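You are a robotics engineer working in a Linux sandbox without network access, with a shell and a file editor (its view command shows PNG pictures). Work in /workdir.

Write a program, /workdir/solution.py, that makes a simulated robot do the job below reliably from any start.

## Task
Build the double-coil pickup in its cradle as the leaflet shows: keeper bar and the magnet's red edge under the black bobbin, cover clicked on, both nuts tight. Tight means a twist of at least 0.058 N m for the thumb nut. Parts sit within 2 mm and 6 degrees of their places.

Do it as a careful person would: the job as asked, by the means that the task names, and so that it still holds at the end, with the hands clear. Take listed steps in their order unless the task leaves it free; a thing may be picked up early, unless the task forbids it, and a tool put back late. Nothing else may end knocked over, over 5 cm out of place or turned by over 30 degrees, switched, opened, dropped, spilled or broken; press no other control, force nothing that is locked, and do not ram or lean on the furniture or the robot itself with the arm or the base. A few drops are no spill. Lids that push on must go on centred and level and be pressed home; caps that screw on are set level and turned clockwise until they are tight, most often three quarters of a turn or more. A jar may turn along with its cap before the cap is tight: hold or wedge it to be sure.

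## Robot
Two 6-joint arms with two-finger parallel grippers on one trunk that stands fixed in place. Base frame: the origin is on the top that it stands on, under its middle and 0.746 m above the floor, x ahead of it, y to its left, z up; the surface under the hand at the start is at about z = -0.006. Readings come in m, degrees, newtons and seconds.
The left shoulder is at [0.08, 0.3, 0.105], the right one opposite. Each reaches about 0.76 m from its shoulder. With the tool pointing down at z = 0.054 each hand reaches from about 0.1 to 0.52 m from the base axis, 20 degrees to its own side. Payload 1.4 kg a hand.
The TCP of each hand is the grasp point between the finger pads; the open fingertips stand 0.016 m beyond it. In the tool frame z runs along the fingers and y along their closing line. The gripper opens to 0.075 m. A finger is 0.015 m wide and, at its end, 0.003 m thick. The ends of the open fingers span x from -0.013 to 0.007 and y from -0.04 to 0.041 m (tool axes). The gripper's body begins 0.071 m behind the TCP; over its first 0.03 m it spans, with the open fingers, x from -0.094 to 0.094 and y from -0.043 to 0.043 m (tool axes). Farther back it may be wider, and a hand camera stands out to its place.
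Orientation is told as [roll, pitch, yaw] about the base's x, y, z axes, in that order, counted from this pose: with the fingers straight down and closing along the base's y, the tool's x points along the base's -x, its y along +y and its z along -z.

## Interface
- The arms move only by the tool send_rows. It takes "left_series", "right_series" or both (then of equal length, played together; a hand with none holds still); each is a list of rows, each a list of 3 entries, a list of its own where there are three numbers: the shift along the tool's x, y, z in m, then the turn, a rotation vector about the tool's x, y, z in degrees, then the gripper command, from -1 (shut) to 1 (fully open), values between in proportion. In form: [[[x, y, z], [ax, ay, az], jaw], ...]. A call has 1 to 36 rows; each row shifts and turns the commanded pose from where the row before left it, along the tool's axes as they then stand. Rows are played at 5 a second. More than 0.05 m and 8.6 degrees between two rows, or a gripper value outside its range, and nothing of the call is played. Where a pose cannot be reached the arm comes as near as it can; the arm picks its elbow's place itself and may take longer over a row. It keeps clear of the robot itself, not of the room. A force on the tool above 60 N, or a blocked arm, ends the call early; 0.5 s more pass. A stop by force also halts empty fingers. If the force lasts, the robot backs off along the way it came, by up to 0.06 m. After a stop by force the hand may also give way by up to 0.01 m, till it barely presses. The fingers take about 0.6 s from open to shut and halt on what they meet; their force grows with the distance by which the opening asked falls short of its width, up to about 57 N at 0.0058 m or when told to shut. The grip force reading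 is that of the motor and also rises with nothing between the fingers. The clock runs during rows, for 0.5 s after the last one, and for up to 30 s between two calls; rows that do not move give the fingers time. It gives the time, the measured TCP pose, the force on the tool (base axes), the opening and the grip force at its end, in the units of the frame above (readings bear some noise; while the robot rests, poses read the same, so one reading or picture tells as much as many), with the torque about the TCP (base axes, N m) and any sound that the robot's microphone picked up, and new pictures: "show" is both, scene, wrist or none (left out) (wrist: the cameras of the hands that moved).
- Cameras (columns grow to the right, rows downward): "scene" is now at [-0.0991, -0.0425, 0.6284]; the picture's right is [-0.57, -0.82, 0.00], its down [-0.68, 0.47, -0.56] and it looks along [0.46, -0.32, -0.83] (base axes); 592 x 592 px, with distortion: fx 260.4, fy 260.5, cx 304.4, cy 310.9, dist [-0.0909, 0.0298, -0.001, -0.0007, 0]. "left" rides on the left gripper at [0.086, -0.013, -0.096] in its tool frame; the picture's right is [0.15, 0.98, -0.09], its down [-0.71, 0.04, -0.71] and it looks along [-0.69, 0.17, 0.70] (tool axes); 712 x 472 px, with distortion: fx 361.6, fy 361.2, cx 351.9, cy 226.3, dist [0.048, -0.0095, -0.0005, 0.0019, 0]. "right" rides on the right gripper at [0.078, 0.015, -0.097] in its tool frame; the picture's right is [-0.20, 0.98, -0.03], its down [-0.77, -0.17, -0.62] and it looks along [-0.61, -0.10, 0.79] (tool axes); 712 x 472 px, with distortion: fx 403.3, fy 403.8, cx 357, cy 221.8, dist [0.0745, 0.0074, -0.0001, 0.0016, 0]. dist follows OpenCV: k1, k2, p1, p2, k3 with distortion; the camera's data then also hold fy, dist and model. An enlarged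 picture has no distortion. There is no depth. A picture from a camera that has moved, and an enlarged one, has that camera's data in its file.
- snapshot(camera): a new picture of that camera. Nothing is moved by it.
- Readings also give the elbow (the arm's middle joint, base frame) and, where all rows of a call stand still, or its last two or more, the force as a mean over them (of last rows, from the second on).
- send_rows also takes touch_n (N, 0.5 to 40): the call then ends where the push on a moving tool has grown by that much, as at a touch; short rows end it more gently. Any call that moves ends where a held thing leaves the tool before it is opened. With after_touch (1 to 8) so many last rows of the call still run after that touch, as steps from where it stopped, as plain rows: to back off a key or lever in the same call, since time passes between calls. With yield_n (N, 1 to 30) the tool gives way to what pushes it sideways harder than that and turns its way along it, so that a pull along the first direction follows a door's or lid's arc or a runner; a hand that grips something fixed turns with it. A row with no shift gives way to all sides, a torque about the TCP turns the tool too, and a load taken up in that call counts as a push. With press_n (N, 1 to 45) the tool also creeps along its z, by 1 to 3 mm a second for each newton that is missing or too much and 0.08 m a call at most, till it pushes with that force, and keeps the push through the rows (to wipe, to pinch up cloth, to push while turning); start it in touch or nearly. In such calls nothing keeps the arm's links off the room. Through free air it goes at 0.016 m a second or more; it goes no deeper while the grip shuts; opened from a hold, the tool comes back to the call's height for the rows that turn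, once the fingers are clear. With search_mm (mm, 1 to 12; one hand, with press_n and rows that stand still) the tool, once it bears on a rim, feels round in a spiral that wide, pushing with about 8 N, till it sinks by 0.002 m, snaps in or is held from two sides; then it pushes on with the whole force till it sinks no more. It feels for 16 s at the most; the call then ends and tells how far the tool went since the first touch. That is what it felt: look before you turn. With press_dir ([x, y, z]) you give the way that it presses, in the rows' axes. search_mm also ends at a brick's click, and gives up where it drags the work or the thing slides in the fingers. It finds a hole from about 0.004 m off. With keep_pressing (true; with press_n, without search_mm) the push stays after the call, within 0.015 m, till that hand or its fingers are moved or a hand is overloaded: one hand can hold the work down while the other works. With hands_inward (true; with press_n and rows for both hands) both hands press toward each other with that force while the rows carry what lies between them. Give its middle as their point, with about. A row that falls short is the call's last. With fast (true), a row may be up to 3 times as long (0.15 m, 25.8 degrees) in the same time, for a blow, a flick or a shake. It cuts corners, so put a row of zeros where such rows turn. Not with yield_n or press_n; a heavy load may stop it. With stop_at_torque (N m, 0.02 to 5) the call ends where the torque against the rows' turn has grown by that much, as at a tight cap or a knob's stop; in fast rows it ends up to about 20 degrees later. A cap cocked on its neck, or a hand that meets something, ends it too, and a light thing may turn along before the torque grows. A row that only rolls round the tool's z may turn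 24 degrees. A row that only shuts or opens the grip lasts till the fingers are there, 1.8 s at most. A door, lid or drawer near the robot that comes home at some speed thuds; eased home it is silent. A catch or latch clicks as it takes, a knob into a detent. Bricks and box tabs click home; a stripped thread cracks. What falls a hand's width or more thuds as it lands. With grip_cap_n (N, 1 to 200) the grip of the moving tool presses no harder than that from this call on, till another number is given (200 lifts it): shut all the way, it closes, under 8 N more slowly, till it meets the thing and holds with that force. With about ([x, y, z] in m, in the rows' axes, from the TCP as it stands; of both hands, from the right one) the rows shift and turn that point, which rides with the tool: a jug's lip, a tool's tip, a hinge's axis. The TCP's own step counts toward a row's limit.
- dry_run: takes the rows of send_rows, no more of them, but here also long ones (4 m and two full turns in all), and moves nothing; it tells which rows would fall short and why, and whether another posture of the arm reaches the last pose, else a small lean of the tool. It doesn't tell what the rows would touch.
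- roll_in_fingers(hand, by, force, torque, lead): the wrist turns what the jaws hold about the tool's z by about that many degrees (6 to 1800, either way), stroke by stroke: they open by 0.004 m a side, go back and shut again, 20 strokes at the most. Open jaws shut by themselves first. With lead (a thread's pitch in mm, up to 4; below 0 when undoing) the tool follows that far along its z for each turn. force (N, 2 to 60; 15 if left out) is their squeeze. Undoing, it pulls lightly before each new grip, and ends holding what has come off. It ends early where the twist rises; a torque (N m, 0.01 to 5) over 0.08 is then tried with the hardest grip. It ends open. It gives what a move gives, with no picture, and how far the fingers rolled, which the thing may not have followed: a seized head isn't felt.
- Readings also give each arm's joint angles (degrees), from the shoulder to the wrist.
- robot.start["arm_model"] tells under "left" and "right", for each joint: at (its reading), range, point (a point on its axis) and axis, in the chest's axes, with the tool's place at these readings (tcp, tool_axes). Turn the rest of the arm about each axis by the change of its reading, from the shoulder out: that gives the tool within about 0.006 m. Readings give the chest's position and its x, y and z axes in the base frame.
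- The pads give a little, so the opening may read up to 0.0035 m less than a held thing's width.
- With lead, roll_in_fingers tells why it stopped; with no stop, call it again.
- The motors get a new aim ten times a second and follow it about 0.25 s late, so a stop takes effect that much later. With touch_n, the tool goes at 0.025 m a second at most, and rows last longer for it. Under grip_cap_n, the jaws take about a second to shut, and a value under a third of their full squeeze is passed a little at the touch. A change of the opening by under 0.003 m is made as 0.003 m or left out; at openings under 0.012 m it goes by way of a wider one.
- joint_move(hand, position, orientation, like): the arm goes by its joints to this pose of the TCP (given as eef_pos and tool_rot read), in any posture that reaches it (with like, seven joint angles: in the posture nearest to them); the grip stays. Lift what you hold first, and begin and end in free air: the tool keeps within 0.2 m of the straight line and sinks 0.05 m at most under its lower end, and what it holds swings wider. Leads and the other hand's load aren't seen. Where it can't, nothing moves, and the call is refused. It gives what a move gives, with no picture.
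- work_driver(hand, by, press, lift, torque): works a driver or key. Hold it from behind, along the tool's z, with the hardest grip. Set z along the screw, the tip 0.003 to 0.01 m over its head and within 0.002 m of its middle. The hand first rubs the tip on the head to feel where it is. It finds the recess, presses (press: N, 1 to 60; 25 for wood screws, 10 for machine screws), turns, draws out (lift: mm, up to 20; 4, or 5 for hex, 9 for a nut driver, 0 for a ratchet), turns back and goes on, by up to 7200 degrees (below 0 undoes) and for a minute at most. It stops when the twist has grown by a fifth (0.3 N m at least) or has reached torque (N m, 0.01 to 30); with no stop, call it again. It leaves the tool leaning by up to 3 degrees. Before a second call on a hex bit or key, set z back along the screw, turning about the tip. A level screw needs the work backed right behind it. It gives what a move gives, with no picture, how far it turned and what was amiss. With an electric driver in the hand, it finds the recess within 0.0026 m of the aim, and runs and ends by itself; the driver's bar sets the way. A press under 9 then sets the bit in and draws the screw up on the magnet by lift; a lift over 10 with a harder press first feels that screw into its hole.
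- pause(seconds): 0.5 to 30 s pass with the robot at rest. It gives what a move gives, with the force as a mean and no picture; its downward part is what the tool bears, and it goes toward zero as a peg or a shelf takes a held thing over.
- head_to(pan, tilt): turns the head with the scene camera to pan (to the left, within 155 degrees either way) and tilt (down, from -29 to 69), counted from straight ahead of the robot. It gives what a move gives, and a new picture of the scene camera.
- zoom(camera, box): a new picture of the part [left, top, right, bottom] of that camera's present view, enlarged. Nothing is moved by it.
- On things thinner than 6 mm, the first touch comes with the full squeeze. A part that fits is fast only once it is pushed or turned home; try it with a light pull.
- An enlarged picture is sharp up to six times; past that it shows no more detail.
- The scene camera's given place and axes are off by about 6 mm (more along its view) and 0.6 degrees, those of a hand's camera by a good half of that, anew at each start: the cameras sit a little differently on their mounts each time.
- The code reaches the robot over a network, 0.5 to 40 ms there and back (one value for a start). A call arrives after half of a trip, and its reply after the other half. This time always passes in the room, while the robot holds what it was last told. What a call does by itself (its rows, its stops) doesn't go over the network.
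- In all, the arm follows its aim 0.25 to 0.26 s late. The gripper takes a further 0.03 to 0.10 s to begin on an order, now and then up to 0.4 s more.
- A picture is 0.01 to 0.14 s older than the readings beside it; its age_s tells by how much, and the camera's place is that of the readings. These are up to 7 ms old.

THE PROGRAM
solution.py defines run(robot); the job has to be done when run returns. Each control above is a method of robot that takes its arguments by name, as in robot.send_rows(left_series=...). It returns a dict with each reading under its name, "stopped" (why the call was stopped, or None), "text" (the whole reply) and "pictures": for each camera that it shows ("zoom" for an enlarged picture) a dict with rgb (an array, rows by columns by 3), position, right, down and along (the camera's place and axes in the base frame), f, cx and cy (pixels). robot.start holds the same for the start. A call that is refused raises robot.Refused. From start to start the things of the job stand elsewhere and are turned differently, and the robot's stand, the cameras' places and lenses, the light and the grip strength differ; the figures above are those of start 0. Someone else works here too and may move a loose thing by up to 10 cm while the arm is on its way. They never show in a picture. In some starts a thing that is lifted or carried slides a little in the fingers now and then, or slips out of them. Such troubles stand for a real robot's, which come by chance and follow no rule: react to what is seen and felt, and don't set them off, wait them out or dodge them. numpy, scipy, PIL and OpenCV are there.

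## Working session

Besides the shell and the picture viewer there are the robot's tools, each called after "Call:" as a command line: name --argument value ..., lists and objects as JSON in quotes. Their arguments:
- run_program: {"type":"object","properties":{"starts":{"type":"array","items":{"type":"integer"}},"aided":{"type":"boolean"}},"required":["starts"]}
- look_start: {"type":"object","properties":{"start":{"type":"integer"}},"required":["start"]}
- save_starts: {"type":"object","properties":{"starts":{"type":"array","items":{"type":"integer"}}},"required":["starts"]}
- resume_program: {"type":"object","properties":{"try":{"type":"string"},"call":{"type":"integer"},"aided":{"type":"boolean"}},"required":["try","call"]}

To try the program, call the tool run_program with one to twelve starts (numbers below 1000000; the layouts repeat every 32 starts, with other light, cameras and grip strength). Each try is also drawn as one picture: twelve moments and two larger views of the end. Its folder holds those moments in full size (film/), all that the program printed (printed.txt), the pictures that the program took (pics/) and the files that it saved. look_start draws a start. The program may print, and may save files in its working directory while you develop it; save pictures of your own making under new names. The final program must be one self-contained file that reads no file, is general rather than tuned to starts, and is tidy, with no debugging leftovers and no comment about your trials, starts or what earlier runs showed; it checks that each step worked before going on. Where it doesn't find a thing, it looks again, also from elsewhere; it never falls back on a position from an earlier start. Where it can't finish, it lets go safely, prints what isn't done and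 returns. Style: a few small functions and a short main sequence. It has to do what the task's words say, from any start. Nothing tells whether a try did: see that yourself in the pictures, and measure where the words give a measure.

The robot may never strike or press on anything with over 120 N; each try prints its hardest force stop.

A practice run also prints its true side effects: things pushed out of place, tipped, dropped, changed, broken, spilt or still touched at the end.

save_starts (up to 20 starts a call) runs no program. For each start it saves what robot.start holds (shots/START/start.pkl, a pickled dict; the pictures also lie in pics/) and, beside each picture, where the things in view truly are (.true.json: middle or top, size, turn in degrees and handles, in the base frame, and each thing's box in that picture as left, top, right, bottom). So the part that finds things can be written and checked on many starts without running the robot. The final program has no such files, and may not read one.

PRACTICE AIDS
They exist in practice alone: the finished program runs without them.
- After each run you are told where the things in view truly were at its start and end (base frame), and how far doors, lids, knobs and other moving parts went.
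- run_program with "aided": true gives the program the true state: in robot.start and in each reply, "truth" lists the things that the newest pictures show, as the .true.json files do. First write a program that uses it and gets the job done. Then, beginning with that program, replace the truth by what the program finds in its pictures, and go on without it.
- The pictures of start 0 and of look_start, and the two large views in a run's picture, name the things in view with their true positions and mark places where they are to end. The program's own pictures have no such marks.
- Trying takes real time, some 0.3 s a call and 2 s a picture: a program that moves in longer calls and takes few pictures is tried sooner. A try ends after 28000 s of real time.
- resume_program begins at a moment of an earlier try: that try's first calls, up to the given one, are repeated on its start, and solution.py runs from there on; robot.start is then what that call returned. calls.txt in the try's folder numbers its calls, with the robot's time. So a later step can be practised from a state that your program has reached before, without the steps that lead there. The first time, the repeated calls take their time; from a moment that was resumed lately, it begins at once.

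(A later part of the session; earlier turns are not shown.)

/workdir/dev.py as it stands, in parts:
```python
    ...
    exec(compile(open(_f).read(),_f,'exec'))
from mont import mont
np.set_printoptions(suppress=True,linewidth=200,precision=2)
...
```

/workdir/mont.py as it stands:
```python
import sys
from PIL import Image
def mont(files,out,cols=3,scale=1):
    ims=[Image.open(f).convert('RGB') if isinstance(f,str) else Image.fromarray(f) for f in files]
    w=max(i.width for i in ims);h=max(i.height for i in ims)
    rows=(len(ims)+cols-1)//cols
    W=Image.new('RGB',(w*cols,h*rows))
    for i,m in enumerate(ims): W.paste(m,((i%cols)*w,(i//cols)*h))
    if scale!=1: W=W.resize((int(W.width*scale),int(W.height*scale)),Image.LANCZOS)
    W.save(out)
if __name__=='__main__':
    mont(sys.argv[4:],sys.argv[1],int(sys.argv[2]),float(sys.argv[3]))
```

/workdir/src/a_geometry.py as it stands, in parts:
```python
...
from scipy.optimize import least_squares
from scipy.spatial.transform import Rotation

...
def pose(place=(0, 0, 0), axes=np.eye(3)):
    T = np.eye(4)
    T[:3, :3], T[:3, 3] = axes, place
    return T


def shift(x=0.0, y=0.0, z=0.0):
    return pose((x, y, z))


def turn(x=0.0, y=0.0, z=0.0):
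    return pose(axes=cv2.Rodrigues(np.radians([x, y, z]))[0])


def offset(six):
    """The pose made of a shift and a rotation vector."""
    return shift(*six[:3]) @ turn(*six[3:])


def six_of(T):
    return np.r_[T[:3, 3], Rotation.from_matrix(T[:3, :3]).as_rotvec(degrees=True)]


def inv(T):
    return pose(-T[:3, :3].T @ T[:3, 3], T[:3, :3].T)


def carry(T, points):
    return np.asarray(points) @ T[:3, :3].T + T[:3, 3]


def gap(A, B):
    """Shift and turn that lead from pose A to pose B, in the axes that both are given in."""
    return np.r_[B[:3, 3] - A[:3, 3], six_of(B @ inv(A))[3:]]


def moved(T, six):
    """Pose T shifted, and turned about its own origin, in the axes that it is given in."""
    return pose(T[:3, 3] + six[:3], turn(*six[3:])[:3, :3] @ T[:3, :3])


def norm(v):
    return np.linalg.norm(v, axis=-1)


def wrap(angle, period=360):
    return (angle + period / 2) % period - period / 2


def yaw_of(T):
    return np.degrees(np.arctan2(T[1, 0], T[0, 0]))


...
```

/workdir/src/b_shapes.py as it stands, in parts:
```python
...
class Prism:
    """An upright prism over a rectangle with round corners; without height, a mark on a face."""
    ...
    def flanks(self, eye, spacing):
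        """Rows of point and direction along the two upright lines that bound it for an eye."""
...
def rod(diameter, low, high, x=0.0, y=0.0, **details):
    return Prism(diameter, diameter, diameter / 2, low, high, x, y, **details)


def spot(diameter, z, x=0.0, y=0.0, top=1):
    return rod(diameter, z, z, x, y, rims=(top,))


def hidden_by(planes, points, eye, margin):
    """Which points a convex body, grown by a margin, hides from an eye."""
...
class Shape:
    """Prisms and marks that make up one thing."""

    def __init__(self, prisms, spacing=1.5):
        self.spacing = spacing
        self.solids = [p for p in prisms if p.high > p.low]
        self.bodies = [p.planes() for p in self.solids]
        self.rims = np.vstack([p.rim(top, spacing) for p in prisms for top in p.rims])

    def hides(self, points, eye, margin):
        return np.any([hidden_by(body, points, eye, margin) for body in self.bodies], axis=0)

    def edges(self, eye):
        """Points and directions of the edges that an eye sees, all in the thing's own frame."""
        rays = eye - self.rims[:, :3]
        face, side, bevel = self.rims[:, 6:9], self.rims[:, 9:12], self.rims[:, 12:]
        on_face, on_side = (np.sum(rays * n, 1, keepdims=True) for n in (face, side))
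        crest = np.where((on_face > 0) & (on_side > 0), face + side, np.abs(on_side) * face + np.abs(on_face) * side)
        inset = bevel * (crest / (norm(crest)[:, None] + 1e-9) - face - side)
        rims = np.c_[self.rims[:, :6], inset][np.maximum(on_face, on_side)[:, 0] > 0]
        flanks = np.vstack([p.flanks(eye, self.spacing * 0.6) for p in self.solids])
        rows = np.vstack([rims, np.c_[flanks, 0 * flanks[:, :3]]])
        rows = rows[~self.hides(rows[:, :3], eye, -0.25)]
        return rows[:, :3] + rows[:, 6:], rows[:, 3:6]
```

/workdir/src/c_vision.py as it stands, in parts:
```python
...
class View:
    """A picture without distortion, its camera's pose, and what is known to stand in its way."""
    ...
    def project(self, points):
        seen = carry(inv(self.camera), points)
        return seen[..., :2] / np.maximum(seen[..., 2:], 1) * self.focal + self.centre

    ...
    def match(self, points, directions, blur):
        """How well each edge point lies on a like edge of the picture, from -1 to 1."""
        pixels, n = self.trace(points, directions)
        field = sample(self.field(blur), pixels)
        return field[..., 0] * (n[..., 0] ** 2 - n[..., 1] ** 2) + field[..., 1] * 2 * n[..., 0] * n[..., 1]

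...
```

```bash
cd /workdir
python3 - <<'EOF'
s=open('src/a_geometry.py').read()
s=s.replace("from scipy.spatial.transform","from scipy.spatial import ConvexHull\nfrom scipy.spatial.transform")
open('src/a_geometry.py','w').write(s)
s=open('src/b_shapes.py').read()
s=s.replace('''    """Prisms and marks that make up one thing."""

''','''    """Prisms and marks that make up one thing. All things of the job share one measured scale."""

    scale = 1.0

''')
s=s.replace('''        return np.any([hidden_by(body, points, eye, margin) for body in self.bodies], axis=0)''','''        return np.any([hidden_by(body, points / self.scale, eye / self.scale, margin) for body in self.bodies], axis=0)''')
s=s.replace("rays = eye - self.rims[:, :3]","rays = eye / self.scale - self.rims[:, :3]")
s=s.replace("p.flanks(eye, self","p.flanks(eye / self.scale, self")
s=s.replace("self.hides(rows[:, :3], eye, -0.25)]\n        return rows[:, :3] + rows[:, 6:], rows[:, 3:6]","self.hides(rows[:, :3] * self.scale, eye, -0.25)]\n        return (rows[:, :3] + rows[:, 6:]) * self.scale, rows[:, 3:6]")
s+='''class Fingers:
    """The gripper in the hand's frame: origin between the fingertips, z up, x away from the camera."""

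    SECTIONS = ((0, -6, 6, 2.8), (25, -6, 25, 7.2), (48, -6, 44, 16.5), (75, -8, 85, 28))

    def __init__(self, opening):
        self.half = opening / 2
        rings = np.array([[(x, self.half + y, z) for x in (front, back) for y in (0, thickness)]
                          for z, front, back, thickness in self.SECTIONS])
        chunks = [rings[i:i + 2].reshape(-1, 3) * [1, side, 1] for side in (-1, 1) for i in range(3)]
        chunks.append(np.array([(x, y, z) for x in (-12, 95) for y in (-50, 50) for z in (87, 130)]))
        self.corners = np.vstack(chunks)
        self.bodies = [ConvexHull(chunk).equations * [1, 1, 1, -1] for chunk in chunks]

    def hides(self, points, eye, margin):
        return np.any([hidden_by(body, points, eye, margin) for body in self.bodies], axis=0)

    def edges(self, eye):
        outer = [((-6, 3.18, 2), (-6, 6.76, 22), 20), ((-6, 7.35, 26), (-6, 12.24, 38), 10),
                 ((-6, 0.6, 0), (-6, 2.2, 0), 5)]
        inner = [((-4, 0, 0), (3, 0, 0), 8), ((7.33, 0, 2), (22.8, 0, 22), 20)]
        rows = []
        for side in (-1, 1):
            for a, b, count in outer + (inner if side * eye[1] < self.half - 2 else []):
                a, b = (np.array([a, b]) + [0, self.half - 0.06, 0]) * [1, side, 1]
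                rows.append(np.c_[np.linspace(a, b, count), np.tile((b - a) / norm(b - a), (count, 1))])
        return np.hsplit(np.vstack(rows), 2)


'''
open('src/b_shapes.py','w').write(s)
EOF
cat > src/b_things.py <<'EOF'
# ---------------------------------------------------------------- the things, at their nominal size

# The cradle's frame: origin on its top, x along it to the robot's right, y away from the robot.
TABLE, BOARD, RESTS, FOOT, PLATE, PIN_TOP, SCREW_TOP = -24.0, -10.0, -3.0, 1.8, 8.8, 18.0, 29.2
PIN_X, PIN_Y, SCREW_X = 22.05, 9.33, 42.62
BOTH = (-1, 1)

CRADLE_PRISMS = (
    [Prism(124.5, 64.4, 2, -9, 0, bevel=1.15), Prism(70.65, 39.98, 0.3, 7.3, PLATE, rims=(1,)),
     Prism(95, 12.7, 0.3, 0, FOOT, rims=(1,))]
    + [rod(3, FOOT, SCREW_TOP, a * SCREW_X, rims=(1,), bevel=0.6) for a in BOTH]
    + [rod(2.3, PLATE, PIN_TOP, a * PIN_X, b * PIN_Y, rims=(1,), bevel=0.6) for a in BOTH for b in BOTH]
    + [Prism(12.7, 6.8, 0.2, 0, 4.2, a * 43.7, b * 10.5, rims=()) for a in BOTH for b in BOTH])
CRADLE = Shape(CRADLE_PRISMS)
WORK_BOARD = Shape([Prism(560, 200, 8, TABLE, BOARD, bevel=1.5)] + CRADLE_PRISMS, 4)

BAR = Shape([Prism(62, 5.5, 0.6, 0, 3.2, bevel=0.3)] + [spot(3.35, 3.2, a * PIN_X) for a in BOTH], 0.8)
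MAGNET = Shape([Prism(60, 12.05, 0.2, 0, 3.2), Prism(60, 3.1, 0.01, 3.2, 3.2, y=4.48, rims=(1,))], 1)
BOBBIN = Shape(
    [Prism(67.4, 17.8, 8.89, 0, 1.3), Prism(67.4, 17.8, 8.89, 9.7, 11), Prism(65.5, 16, 7.9, 1, 10, rims=())]
    + [spot(3.25, 11 * top, a * PIN_X, top=top) for a in BOTH for top in (0, 1)]
    + [spot(4.65, 11.45, 11 * k - 27.5) for k in range(6)], 1.2)
COVER = Shape([Prism(70.7, 40.05, 2.5, 0, 16.1, bevel=0.15)]
              + [Prism(62.05, 11.95, 5.96, 16.1, 16.1, y=a * 9.3, rims=(1,)) for a in BOTH])
RING = Shape([Prism(100, 50, 3.7, 0, 5, bevel=0.6), Prism(72.6, 42, 2.2, 5, 5, rims=(1,))]
             + [spot(4.25, 5, a * SCREW_X) for a in BOTH])
SLEEVE = Shape([rod(7.7, 0, 15, bevel=0.3), spot(3.7, 15), spot(3.7, 0, top=0)], 0.7)
NUT = Shape([rod(12, 3.4, 10, bevel=0.5), spot(3.5, 10), rod(8.5, 0, 3.4, rims=(0,)), spot(3.5, 0, top=0)], 0.7)


EOF
cat > src/d_arm.py <<'EOF'
# ---------------------------------------------------------------- the arms

JOINTS = [0, 1, 3, 4, 5, 6]
TOOL_DOWN = np.diag([-1.0, 1.0, -1.0])
HAND_IN_TOOL = pose((1, 0, 16), TOOL_DOWN)
WIDE_OPEN = 75.0


class Trouble(Exception):
    """A step did not work."""


class Arm:
    """One arm. `read` is the hand's pose by the motors, `aim` the commanded one, `hand` the true one."""

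    def __init__(self, robot, side):
        self.robot, self.side = robot, side
        model, chest = robot.start["arm_model"][side], np.array(robot.start["chest position"])
        self.rest, self.limits, self.axes = (np.array(model[key])[JOINTS] for key in ("at", "range", "axis"))
        self.axes /= norm(self.axes)[:, None]
        self.pivots = (np.array(model["point"])[JOINTS] + chest) * 1000
        axes = Rotation.from_matrix(np.transpose(model["tool_axes"])).as_matrix()
        self.home = pose((model["tcp"] + chest) * 1000, axes) @ HAND_IN_TOOL
        self.errors, self.trim = np.zeros(16), np.zeros(6)
        self.jaw = WIDE_OPEN
        self.note(robot.start)
        self.aim = self.read
        self.camera = inv(self.read) @ View(robot.start["pictures"][side]).camera

    def note(self, reply):
        self.reply = reply
        axes = Rotation.from_euler("xyz", reply[self.side + "_tool_rot"], degrees=True).as_matrix() @ TOOL_DOWN
        self.read = pose(np.array(reply[self.side + "_eef_pos"]) * 1000, axes) @ HAND_IN_TOOL
        self.angles = np.array(reply[self.side + "_joint angles"])[JOINTS]
        self.opening = reply[self.side + "_gripper_width"] * 1000

    def chain(self, angles):
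        """The hand's pose, and a point and the direction of each joint's axis."""
        T, pivots, axes = np.eye(4), [], []
        for pivot, axis, angle in zip(self.pivots, self.axes, angles - self.rest):
            pivots.append(carry(T, pivot))
            axes.append(T[:3, :3] @ axis)
            R = cv2.Rodrigues(axis * np.radians(angle))[0]
            T = T @ pose(pivot - R @ pivot, R)
        return T, np.array(pivots), np.array(axes)

    def truly(self, read, angles, errors):
        """Where the hand is, given the joints' offsets and sag and the hand's seat on the wrist."""
        T, pivots, axes = self.chain(angles)
        weight = np.sum(np.cross((3 * pivots[5] + T[:3, 3]) / 4 - pivots, [0, 0, -1]) * axes, axis=1) / 300
        bent = self.chain(angles + errors[:6] + np.r_[0, errors[6:10], 0] * weight)[0]
        return bent @ inv(T) @ read @ offset(errors[10:])

    @property
    def hand(self):
        return moved(self.truly(self.read, self.angles, self.errors), self.trim)

    def bearing(self, T):
        return np.degrees(np.arctan2(*(T[:2, 3] - self.pivots[0, :2])[::-1]))

    def distance(self, T):
        return norm(T[:2, 3] - self.pivots[0, :2])

    def posture(self, T, margin=2.0):
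        """Joint readings at which the hand is truly at T, or None if that is out of reach."""
        swing = self.bearing(T) - self.bearing(self.home)
        roll = wrap(yaw_of(T) - yaw_of(self.home) - swing)
        angles = np.array([self.rest[0] + swing * self.axes[0, 2], 10, 105, 65, 90,
                           self.rest[5] + roll * np.sign(self.axes[5, 2])])
        goal = T
        for step in range(14):
            at, pivots, axes = self.chain(angles)
            if step in (4, 6):
                goal = T @ inv(moved(self.truly(at, angles, self.errors), self.trim)) @ at
            miss = gap(at, goal)
            if step > 6 and norm(miss) < 0.05:
                angles[5] = wrap(angles[5])
                inside = np.all((angles > self.limits[:, 0] + margin) & (angles < self.limits[:, 1] - margin))
                return angles if inside and angles[2] > 22 else None
            J = np.r_[np.radians(np.cross(axes, at[:3, 3] - pivots)).T, axes.T]
            change = np.linalg.solve(J.T @ J + 1e-4 * np.eye(6), J.T @ miss)
            angles = angles + change * min(1, 25 / np.abs(change).max(initial=1e-9))
        return None

    def within_reach(self, T):
        """Pose T, with the fingers leaning outward as far as the arm needs."""
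        a = np.radians(self.bearing(T))
        for lean in range(0, 61, 4):
            leaning = moved(T, np.array([0, 0, 0, np.sin(a), -np.cos(a), 0]) * lean)
            if self.posture(leaning) is not None:
                return leaning
        raise Trouble("a place is out of reach")

    def rows_to(self, aims, stride=25.0, swing=7.0):
        rows, at = [], self.aim @ inv(HAND_IN_TOOL)
        for aim in aims:
            start, way = at, gap(at, aim @ inv(HAND_IN_TOOL))
            count = int(max(norm(way[:3]) / stride, norm(way[3:]) / swing)) + 1
            for k in range(1, count + 1):
                step = six_of(inv(at) @ moved(start, way * k / count))
                rows.append([(step[:3] / 1000).tolist(), step[3:].tolist(), 2 * self.jaw / WIDE_OPEN - 1])
                at = at @ offset(step)
        return rows

    def play(self, aims, stride=25.0, **options):
        rows = self.rows_to(aims, stride)
        for first in range(0, len(rows), 36):
            self.note(self.robot.send_rows(**{self.side + "_series": rows[first:first + 36]}, **options))
            DBG.move(self, aims[-1])  #D
            if self.reply["stopped"]:
                self.aim = self.read
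                raise Trouble(self.reply["stopped"])
        lag = gap(self.read, aims[-1])
        self.aim = self.read if "short" in self.reply["text"] or norm(lag[3:]) > 12 else aims[-1]

    def way_to(self, targets):
        """Commanded poses through the targets: by the joints, but level between their heights."""
        aims, angles, height = [], self.angles, self.aim[2, 3]
        for target in targets:
            goal = self.posture(target, margin=0.5)
            if goal is None:
                raise Trouble("a place is out of reach")
            end, count = self.chain(goal)[0], int(np.abs(goal - angles).max() / 6) + 1
            for part in np.arange(1, count + 1) / count:
                aims.append(self.chain(angles + part * (goal - angles))[0])
                aims[-1][2, 3] = height + part * (end[2, 3] - height)
            angles, height = goal, end[2, 3]
        return aims

    def go(self, *targets, stride=25.0):
        aims = self.way_to(targets)
        self.play(aims + aims[-1:], stride)

    def nudge(self, six, stride=4.0):
        self.play([moved(self.aim, np.array(six, float))], stride)

    def settle(self, target, within=0.3, height=0.5, tries=12):
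        """Creep on against the joints' friction until the hand is at the target."""
        for k in range(tries):
            miss = gap(self.hand, target)
            if norm(miss[:2]) < within and abs(miss[2]) < height and norm(miss[3:]) < 1.5 * within:
                DBG.log('settled', k, miss)  #D
                return True
            self.nudge(miss * 0.9)
        DBG.log('unsettled', miss)  #D
        return False

    def open_to(self, width):
        self.jaw = min(width, WIDE_OPEN)
        self.play([self.aim] * 2)

    def grip(self, force):
        self.jaw = 0.0
        self.play([self.aim] * 3, grip_cap_n=force)

    def look(self, points, most=3.5):
        """A picture by the hand's camera, enlarged onto the given points."""
        plain = self.robot.start["pictures"][self.side]
        camera = self.hand @ self.camera
        view = View(self.robot.zoom(camera=self.side, box=frame(plain, camera, points, most))["pictures"]["zoom"])
        view.camera = camera
        view.blockers = [(Fingers(self.opening), self.hand, 0.8)]
        return view


EOF
cat >> src/c_vision.py <<'EOF'
def frame(plain, camera, points, most):
    """The box of a camera's plain picture that holds the given points, enlarged `most` times at most."""
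    size = np.array(plain["rgb"].shape[1::-1])
    seen = carry(inv(camera), points)
    rays = np.clip(seen[:, :2] / np.maximum(seen[:, 2:], 1), -1.3, 1.3)
    r2 = np.sum(rays ** 2, axis=1, keepdims=True)
    rays *= 1 + plain["dist"][0] * r2 + plain["dist"][1] * r2 ** 2
    pixels = np.clip(rays * plain["f"] + [plain["cx"], plain["cy"]], 0, size)
    half = size * np.clip(np.max(np.ptp(pixels, axis=0) / size), 1 / most, 1) / 2
    middle = np.clip((pixels.min(0) + pixels.max(0)) / 2, half, size - half)
    return [int(round(v)) for v in np.r_[middle - half, middle + half]]


def box(T, length, width, low=0.0, high=0.0):
    return carry(T, [(a * length / 2, b * width / 2, z) for a in BOTH for b in BOTH for z in (low, high)])


EOF
cat > dbg.py <<'EOF'
import pickle,time,os
class DBG:
    f=None;n=0;t0=time.time();on=False;truth={};robot=None;t=0
    @classmethod
    def start(c,robot):
        c.on=True;c.f=open('log.txt','w',buffering=1);c.m=open('moves.txt','w',buffering=1);os.makedirs('dbg',exist_ok=True);c.robot=robot;c.calls=0
        np.set_printoptions(suppress=True,linewidth=200,precision=2)
        c.see(robot.start)
        class Wrap:
            start=robot.start;Refused=robot.Refused
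            def __getattr__(s,k):
                def call(**kw):
                    d=getattr(robot,k)(**kw);c.calls+=1;c.see(d);c.t=d.get('t',c.t)
                    x=[l for l in d['text'].split('\n') if not l.startswith(('t:','left_','right_','chest','head','right joints','left joints')) and 'times; it has' not in l]
                    if x and k!='dry_run':c.log('TEXT',k,' | '.join(x)[:400])
                    return d
                return call
        return Wrap()
    @classmethod
    def see(c,d):
        new={}
        for t in d.get('truth') or []:new.setdefault(t['name'],[]).append(t)
        c.truth.update(new)
    @classmethod
    def log(c,*a):
        if c.on:print(f'[{c.calls} {c.t:.0f}s]',*[round(float(x),2) if isinstance(x,(float,np.floating)) else x for x in a],file=c.f)
    @classmethod
    def move(c,arm,aim):
        if c.on:print(c.calls,arm.side[0],'hand',six_of(arm.hand).round(1),'lag',gap(aim,arm.read).round(1),'F',arm.reply[arm.side+'_contact_force'],'w',round(arm.opening,1),arm.reply[arm.side+'_finger_force'],file=c.m)
    @classmethod
    def pic(c,tag,view,items,text=''):
        if not c.on:return
        c.n+=1;im=view.rgb.copy()
        for shape,T in items:
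            b=view.blockers;view.blockers=[x for x in b if not (x[0] is shape and norm(x[1][:3,3]-T[:3,3])<3)];P,D=view.edges(shape,T);view.blockers=b
            if not len(P):continue
            m=view.match(carry(T,P),D@T[:3,:3].T,0)
            for p,g in zip(view.project(carry(T,P)),m):cv2.circle(im,(int(round(p[0]*16)),int(round(p[1]*16))),10,(0,255,0) if g>.15 else (255,0,255),-1,cv2.LINE_AA,4)
        t=f'{c.calls} {tag} {text}';cv2.putText(im,t,(3,16),0,.6,(0,0,0),3);cv2.putText(im,t,(3,16),0,.6,(255,255,0),1)
        cv2.imwrite(f'dbg/{c.calls:04d}_{tag.replace(" ","_")}.jpg',im[...,::-1])
    @classmethod
    def keep(c,tag,view,**kw):
        if c.on:pickle.dump(dict(png=cv2.imencode('.png',view.rgb)[1],focal=view.focal,centre=view.centre,camera=view.camera,scale=Shape.scale,truth=c.truth,
            blockers=[(c.name(s),T,m) for s,T,m in view.blockers],**kw),open(f'dbg/{c.calls:04d}_{tag.replace(" ","_")}.pkl','wb'))
    @classmethod
    def name(c,s):
        return s.half*2 if isinstance(s,Fingers) else [k for k,v in globals().items() if v is s][0]
EOF
cat > build.py <<'EOF'
import sys,glob
src=''.join(open(f).read() for f in sorted(glob.glob('/workdir/src/*.py')))
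if sys.argv[1]=='final':
    src=''.join(l for l in src.splitlines(True) if not l.rstrip().endswith('#D')).rstrip()+'\n'
else:
    src+=open('/workdir/dbg.py').read()+''.join(open(f).read() for f in sys.argv[2:])
compile(src,'solution.py','exec');open('/workdir/solution.py','w').write(src);print(len(src.splitlines()),'lines')
EOF
python3 - <<'EOF'
s=open('/workdir/dev.py').read()
s=s.replace("from mont import mont","exec(open('/workdir/dbg.py').read())\nfrom mont import mont")
s+='''
def load(f):
    d=pickle.load(open(f,'rb'));C=d['camera'];Shape.scale=d['scale']
    v=View(dict(rgb=cv2.imdecode(d['png'],1),f=d['focal'][0],fy=d['focal'][1],cx=d['centre'][0],cy=d['centre'][1],right=C[:3,0],down=C[:3,1],along=C[:3,2],position=C[:3,3]/1000))
    v.blockers=[(globals()[s] if isinstance(s,str) else Fingers(s),T,m) for s,T,m in d['blockers']]
    return v,d
'''
open('/workdir/dev.py','w').write(s)
EOF
cat > e.py <<'EOF'
def run(robot):
    """scene pictures with the arms parked, and wrist survey pictures, for the finder's development"""
    robot=DBG.start(robot);a=Arm(robot,'right');b=Arm(robot,'left')
    def at(arm,az,r,z): return shift(*arm.pivots[0,:2])@turn(z=az)@shift(r,0,z)
    a.go(at(a,-85,260,110));b.go(at(b,30,260,110))
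    d=robot.head_to(pan=-25,tilt=58);plain=d['pictures']['scene'];v=View(plain);DBG.keep('plain',v)
    for y in (110,-100,-310,-520):
        d=robot.zoom(camera='scene',box=frame(plain,v.camera,box(shift(290,y,0),460,250),6));DBG.keep('tile',View(d['pictures']['zoom']))
    for az in (-55,-15,25,60):
        a.go(at(a,az,270,130)@turn(y=8));v=a.look(box(shift(*a.hand[:2,3]),600,600));DBG.keep('survey',v,hand=a.hand)
    v=a.look(box(a.hand,20,105,0,30));DBG.keep('fingers',v,hand=a.hand,w=a.opening)
    v=b.look(box(b.hand,20,105,0,30));DBG.keep('fingersl',v,hand=b.hand,w=b.opening)
    T=at(a,10,280,80)@turn(z=80);a.go(T);rnd=np.random.default_rng(0)
    for i in range(8):
        a.settle(T@shift(*rnd.normal(0,1,2),-i),.25,.5,20)
EOF
python3 build.py dev e.py; df -h /workdir | tail -1
```

```text
592 lines
/dev/vda        252G  1.8G   80G   3% /
```

Call:
run_program --starts '[2]' --aided true

```text
start 2: the program crashed; ended at 0 s after 0 calls; force stops 0; side effects: none; picture: runs/008_start2/film.png
truly, at the start (base frame, m): maple spacer middle [0.324, -0.191, 0.013], turned 90.0 degrees; steel keeper bar middle [0.275, -0.196, 0.013], turned 96.0 degrees; bar magnet middle [0.384, -0.174, 0.013], turned 77.0 degrees; black bobbin middle [0.391, -0.011, -0.004], turned -179.0 degrees; cream bobbin middle [0.143, -0.095, -0.004], turned -8.0 degrees; mounting ring middle [0.333, -0.455, 0.013], turned -101.0 degrees; pickup cover middle [0.234, -0.292, 0.006], turned 103.0 degrees; control plate leaflet middle [0.5, 0.315, 0.124], turned -80.0 degrees; alloy jig middle [0.267, 0.278, 0.014], turned -80.0 degrees; control plate work board middle [0.267, 0.278, 0.005], turned -80.0 degrees; black dome knob middle [0.337, 0.113, 0.021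], turned -80.0 degrees; folded red t-shirt middle [0.298, -0.792, 0.02], turned -79.0 degrees; folded red t-shirt middle [0.314, -0.784, -0.001], turned -81.0 degrees; brass control plate middle [0.284, 0.487, 0.013], turned -80.0 degrees; large ring nut middle [0.246, 0.129, 0.015], turned -80.0 degrees; cream dome knob middle [0.346, 0.057, 0.021], turned -80.0 degrees
truly, at the end (base frame, m): maple spacer middle [0.324, -0.191, 0.013], turned 90.0 degrees; steel keeper bar middle [0.275, -0.196, 0.013], turned 96.0 degrees; bar magnet middle [0.384, -0.174, 0.013], turned 77.0 degrees; black bobbin middle [0.391, -0.011, -0.004], turned -179.0 degrees; cream bobbin middle [0.143, -0.095, -0.004], turned -8.0 degrees; mounting ring middle [0.333, -0.455, 0.013], turned -101.0 degrees; pickup cover middle [0.234, -0.292, 0.006], turned 103.0 degrees; control plate leaflet middle [0.5, 0.315, 0.124], turned -80.0 degrees; alloy jig middle [0.267, 0.278, 0.014], turned -80.0 degrees; control plate work board middle [0.267, 0.278, 0.005], turned -80.0 degrees; black dome knob middle [0.337, 0.113, 0.021], turned -80.0 degrees; folded red t-shirt middle [0.298, -0.792, 0.02], turned -79.0 degrees; folded red t-shirt middle [0.314, -0.784, -0.001], turned -81.0 degrees; brass control plate middle [0.284, 0.487, 0.013], turned -80.0 degrees; large ring nut middle [0.246, 0.129, 0.015], turned -80.0 degrees; cream dome knob middle [0.346, 0.057, 0.021], turned -80.0 degrees
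Traceback (most recent call last):
  File "solution.py", line 582, in run
    a.go(at(a,-85,260,110));b.go(at(b,30,260,110))
    ~~~~^^^^^^^^^^^^^^^^^^^
  File "solution.py", line 496, in go
    aims = self.way_to(targets)
  File "solution.py", line 487, in way_to
    raise Trouble("a place is out of reach")
<run_path>.Trouble: a place is out of reach
```

```bash
cd /workdir && R=$(ls -d runs/* | tail -1); cat $R/log.txt; tail -22 $R/moves.txt | sed 's/  */ /g'; python3 -c "
from dev import *
f=sorted(glob.glob('$R/dbg/*.pkl'))
mont([load(x)[0].rgb for x in f[:9]],'tmp/a.png',3,.7)"
```

```text
Traceback (most recent call last):
  File "<string>", line 4, in <module>
    mont([load(x)[0].rgb for x in f[:9]],'tmp/a.png',3,.7)
    ~~~~^^^^^^^^^^^^^^^^^^^^^^^^^^^^^^^^^^^^^^^^^^^^^^^^^^
  File "/workdir/mont.py", line 5, in mont
    w=max(i.width for i in ims);h=max(i.height for i in ims)
ValueError: max() iterable argument is empty
```

View /workdir/tmp/a.png

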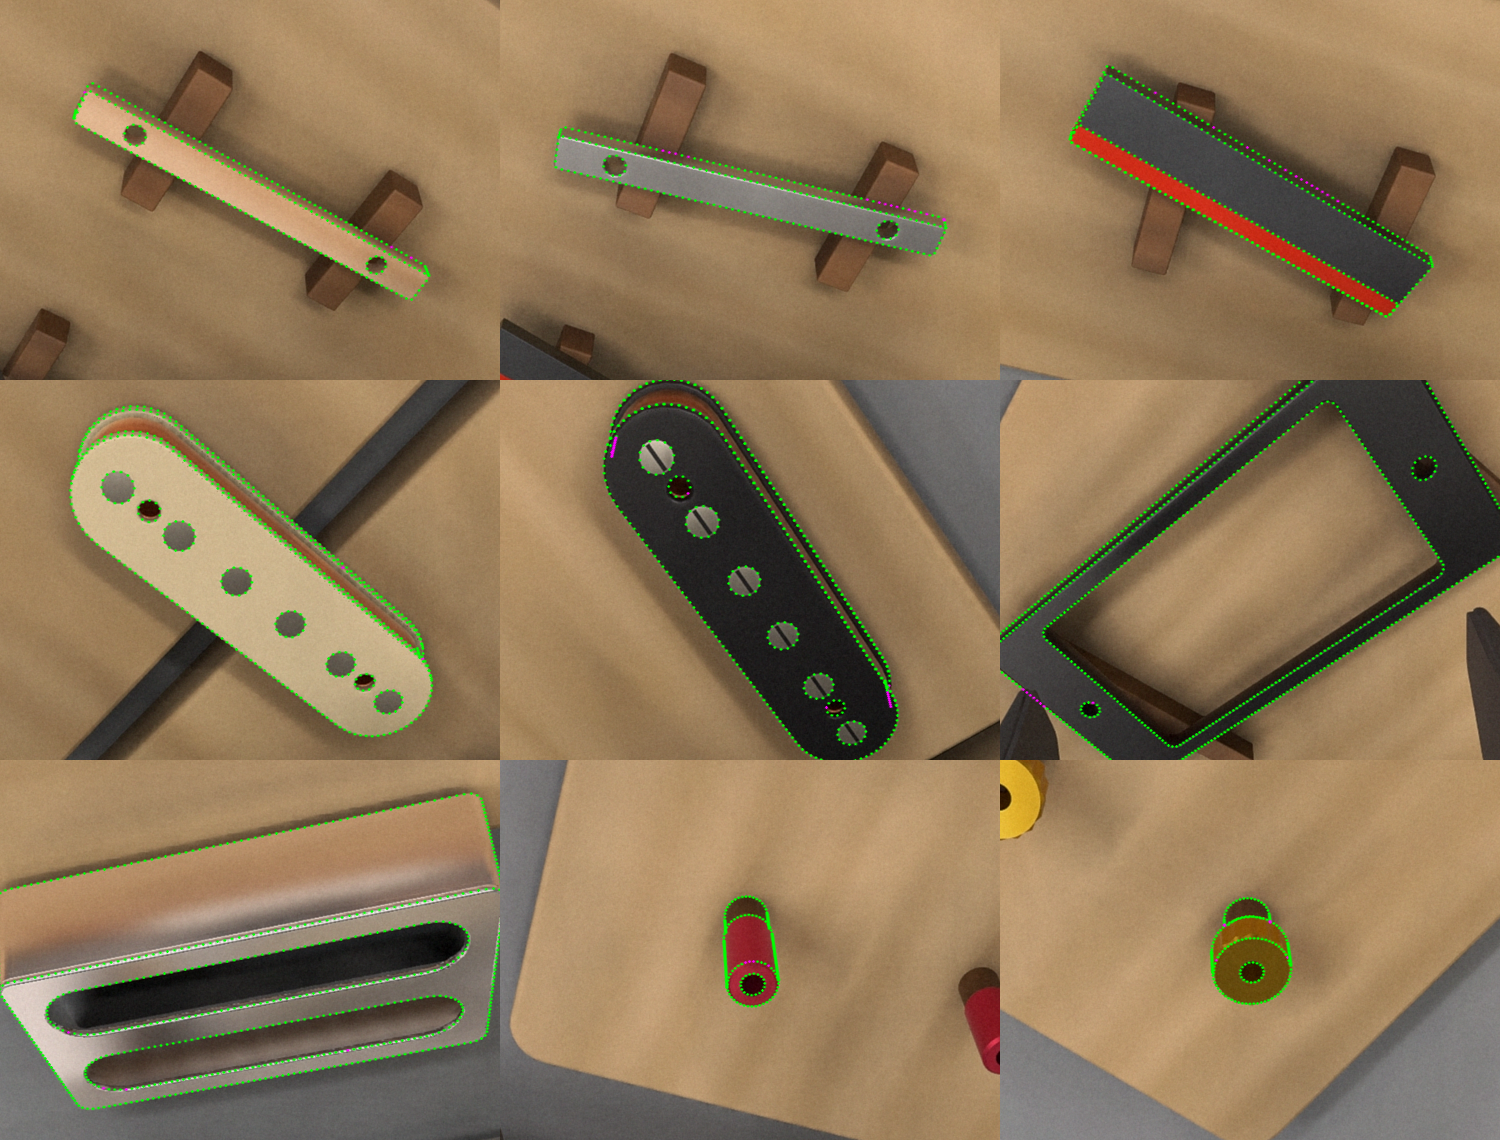

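```bash
cd /workdir && rm tmp/a.png; cat > t1.py <<'EOF'
from dev import *
class R: pass
for s in (2,0,5):
  r=R();r.start=pickle.load(open(f'shots/{s}/start.pkl','rb'))
  for side in ('right','left'):
    a=Arm(r,side)
    def at(arm,az,r,z): return shift(*arm.pivots[0,:2])@turn(z=az)@shift(r,0,z)
    t=time.time();print(side,a.posture(at(a,-85,260,110)),a.posture(at(a,55,460,20)@turn(z=40)),a.posture(at(a,30,130,0)@turn(z=-90)),time.time()-t)
EOF
sed -i 's/        return T, np.array(pivots), np.array(axes)/        return T @ self.home, np.array(pivots), np.array(axes)/' src/d_arm.py; python3 t1.py;  python3 build.py dev e.py
```

```text
right [-85.     7.15  96.83  76.03  90.     0.01] [ 58.35  58.58  37.56  83.86  90.   -36.64] [ 10.88 -27.06 150.29  56.78  90.01  70.88] 0.006693363189697266
left [85.    7.13 96.82 76.04 90.   -0.  ] [-58.34  58.56  37.6   83.83  90.    36.65] [-10.9  -27.08 150.28  56.8   90.   -70.9 ] 0.006608486175537109
right [-84.99   7.13  96.82  76.05  90.     0.01] [ 58.35  58.58  37.52  83.89  90.   -36.65] [ 10.93 -27.11 150.29  56.82  90.    70.93] 0.006737709045410156
left [85.01  7.14 96.8  76.06 90.    0.01] [-58.35  58.62  37.47  83.92  90.    36.66] [-10.89 -27.12 150.28  56.84  90.   -70.89] 0.006760597229003906
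right [-84.99   7.11  96.84  76.05  90.     0.01] [ 58.35  58.55  37.6   83.85  90.   -36.65] [ 10.96 -27.13 150.3   56.83  90.    70.96] 0.006761312484741211
left [84.99  7.13 96.81 76.05 90.   -0.  ] [-58.35  58.58  37.55  83.87  90.    36.65] [-10.9  -27.1  150.28  56.82  90.   -70.89] 0.006213188171386719
592 lines
```

Call:
run_program --starts '[2]' --aided true

```text
start 2: the program crashed; ended at 10 s after 7 calls; force stops 0; side effects: none; picture: runs/009_start2/film.png
truly, at the start (base frame, m): maple spacer middle [0.324, -0.191, 0.013], turned 90.0 degrees; steel keeper bar middle [0.275, -0.196, 0.013], turned 96.0 degrees; bar magnet middle [0.384, -0.174, 0.013], turned 77.0 degrees; black bobbin middle [0.391, -0.011, -0.004], turned -179.0 degrees; cream bobbin middle [0.143, -0.095, -0.004], turned -8.0 degrees; mounting ring middle [0.333, -0.455, 0.013], turned -101.0 degrees; pickup cover middle [0.234, -0.292, 0.006], turned 103.0 degrees; control plate leaflet middle [0.5, 0.315, 0.124], turned -80.0 degrees; alloy jig middle [0.267, 0.278, 0.014], turned -80.0 degrees; control plate work board middle [0.267, 0.278, 0.005], turned -80.0 degrees; black dome knob middle [0.337, 0.113, 0.021], turned -80.0 degrees; folded red t-shirt middle [0.298, -0.792, 0.02], turned -79.0 degrees; folded red t-shirt middle [0.314, -0.784, -0.001], turned -81.0 degrees; brass control plate middle [0.284, 0.487, 0.013], turned -80.0 degrees; large ring nut middle [0.246, 0.129, 0.015], turned -80.0 degrees; cream dome knob middle [0.346, 0.057, 0.021], turned -80.0 degrees
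truly, at the end (base frame, m): maple spacer middle [0.324, -0.191, 0.013], turned 90.0 degrees; steel keeper bar middle [0.275, -0.196, 0.013], turned 96.0 degrees; bar magnet middle [0.384, -0.174, 0.013], turned 77.0 degrees; black bobbin middle [0.391, -0.011, -0.004], turned -179.0 degrees; cream bobbin middle [0.143, -0.095, -0.004], turned -8.0 degrees; mounting ring middle [0.333, -0.455, 0.013], turned -101.0 degrees; height sleeve middle [0.329, -0.554, 0.018], turned -80.0 degrees; height sleeve middle [0.371, -0.546, 0.018], turned -80.0 degrees; pickup cover middle [0.234, -0.292, 0.006], turned 103.0 degrees; thumb nut middle [0.414, -0.538, 0.016], turned 39.0 degrees; thumb nut middle [0.456, -0.531, 0.016], turned -51.0 degrees; brass control plate middle [0.284, 0.487, 0.013], turned -80.0 degrees; green tone pot middle [0.19, 0.411, 0.027], turned -80.0 degrees; alloy jig middle [0.267, 0.278, 0.014], turned -80.0 degrees; control plate work board middle [0.267, 0.278, 0.005], turned -80.0 degrees; control plate leaflet middle [0.5, 0.315, 0.124], turned -80.0 degrees
Traceback (most recent call last):
  File "solution.py", line 587, in run
    a.go(at(a,az,270,130)@turn(y=8));v=a.look(box(shift(*a.hand[:2,3]),600,600));DBG.keep('survey',v,hand=a.hand)
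    ~~~~^^^^^^^^^^^^^^^^^^^^^^^^^^^^
  File "solution.py", line 496, in go
    aims = self.way_to(targets)
  File "solution.py", line 487, in way_to
    raise Trouble("a place is out of reach")
<run_path>.Trouble: a place is out of reach
```

```bash
cd /workdir && R=$(ls -d runs/* | tail -1); cat $R/log.txt; tail -16 $R/moves.txt | sed 's/  */ /g' | cut -d F -f1; python3 -c "
from dev import *
f=sorted(glob.glob('$R/dbg/*.pkl'))
mont([load(x)[0].rgb for x in f[:9]],'tmp/a.png',3,.7)"
```

```text
1 r hand [ 84.1 -558.7 110.4 0.1 0.2 -84.4] lag [1.3 0.4 0.4 0.2 0. 0.6] 
2 l hand [287. 429.9 109.8 -0. 0.5 29.7] lag [ 1.7 -0. -0.2 -0.2 0.5 -0.3] 
```

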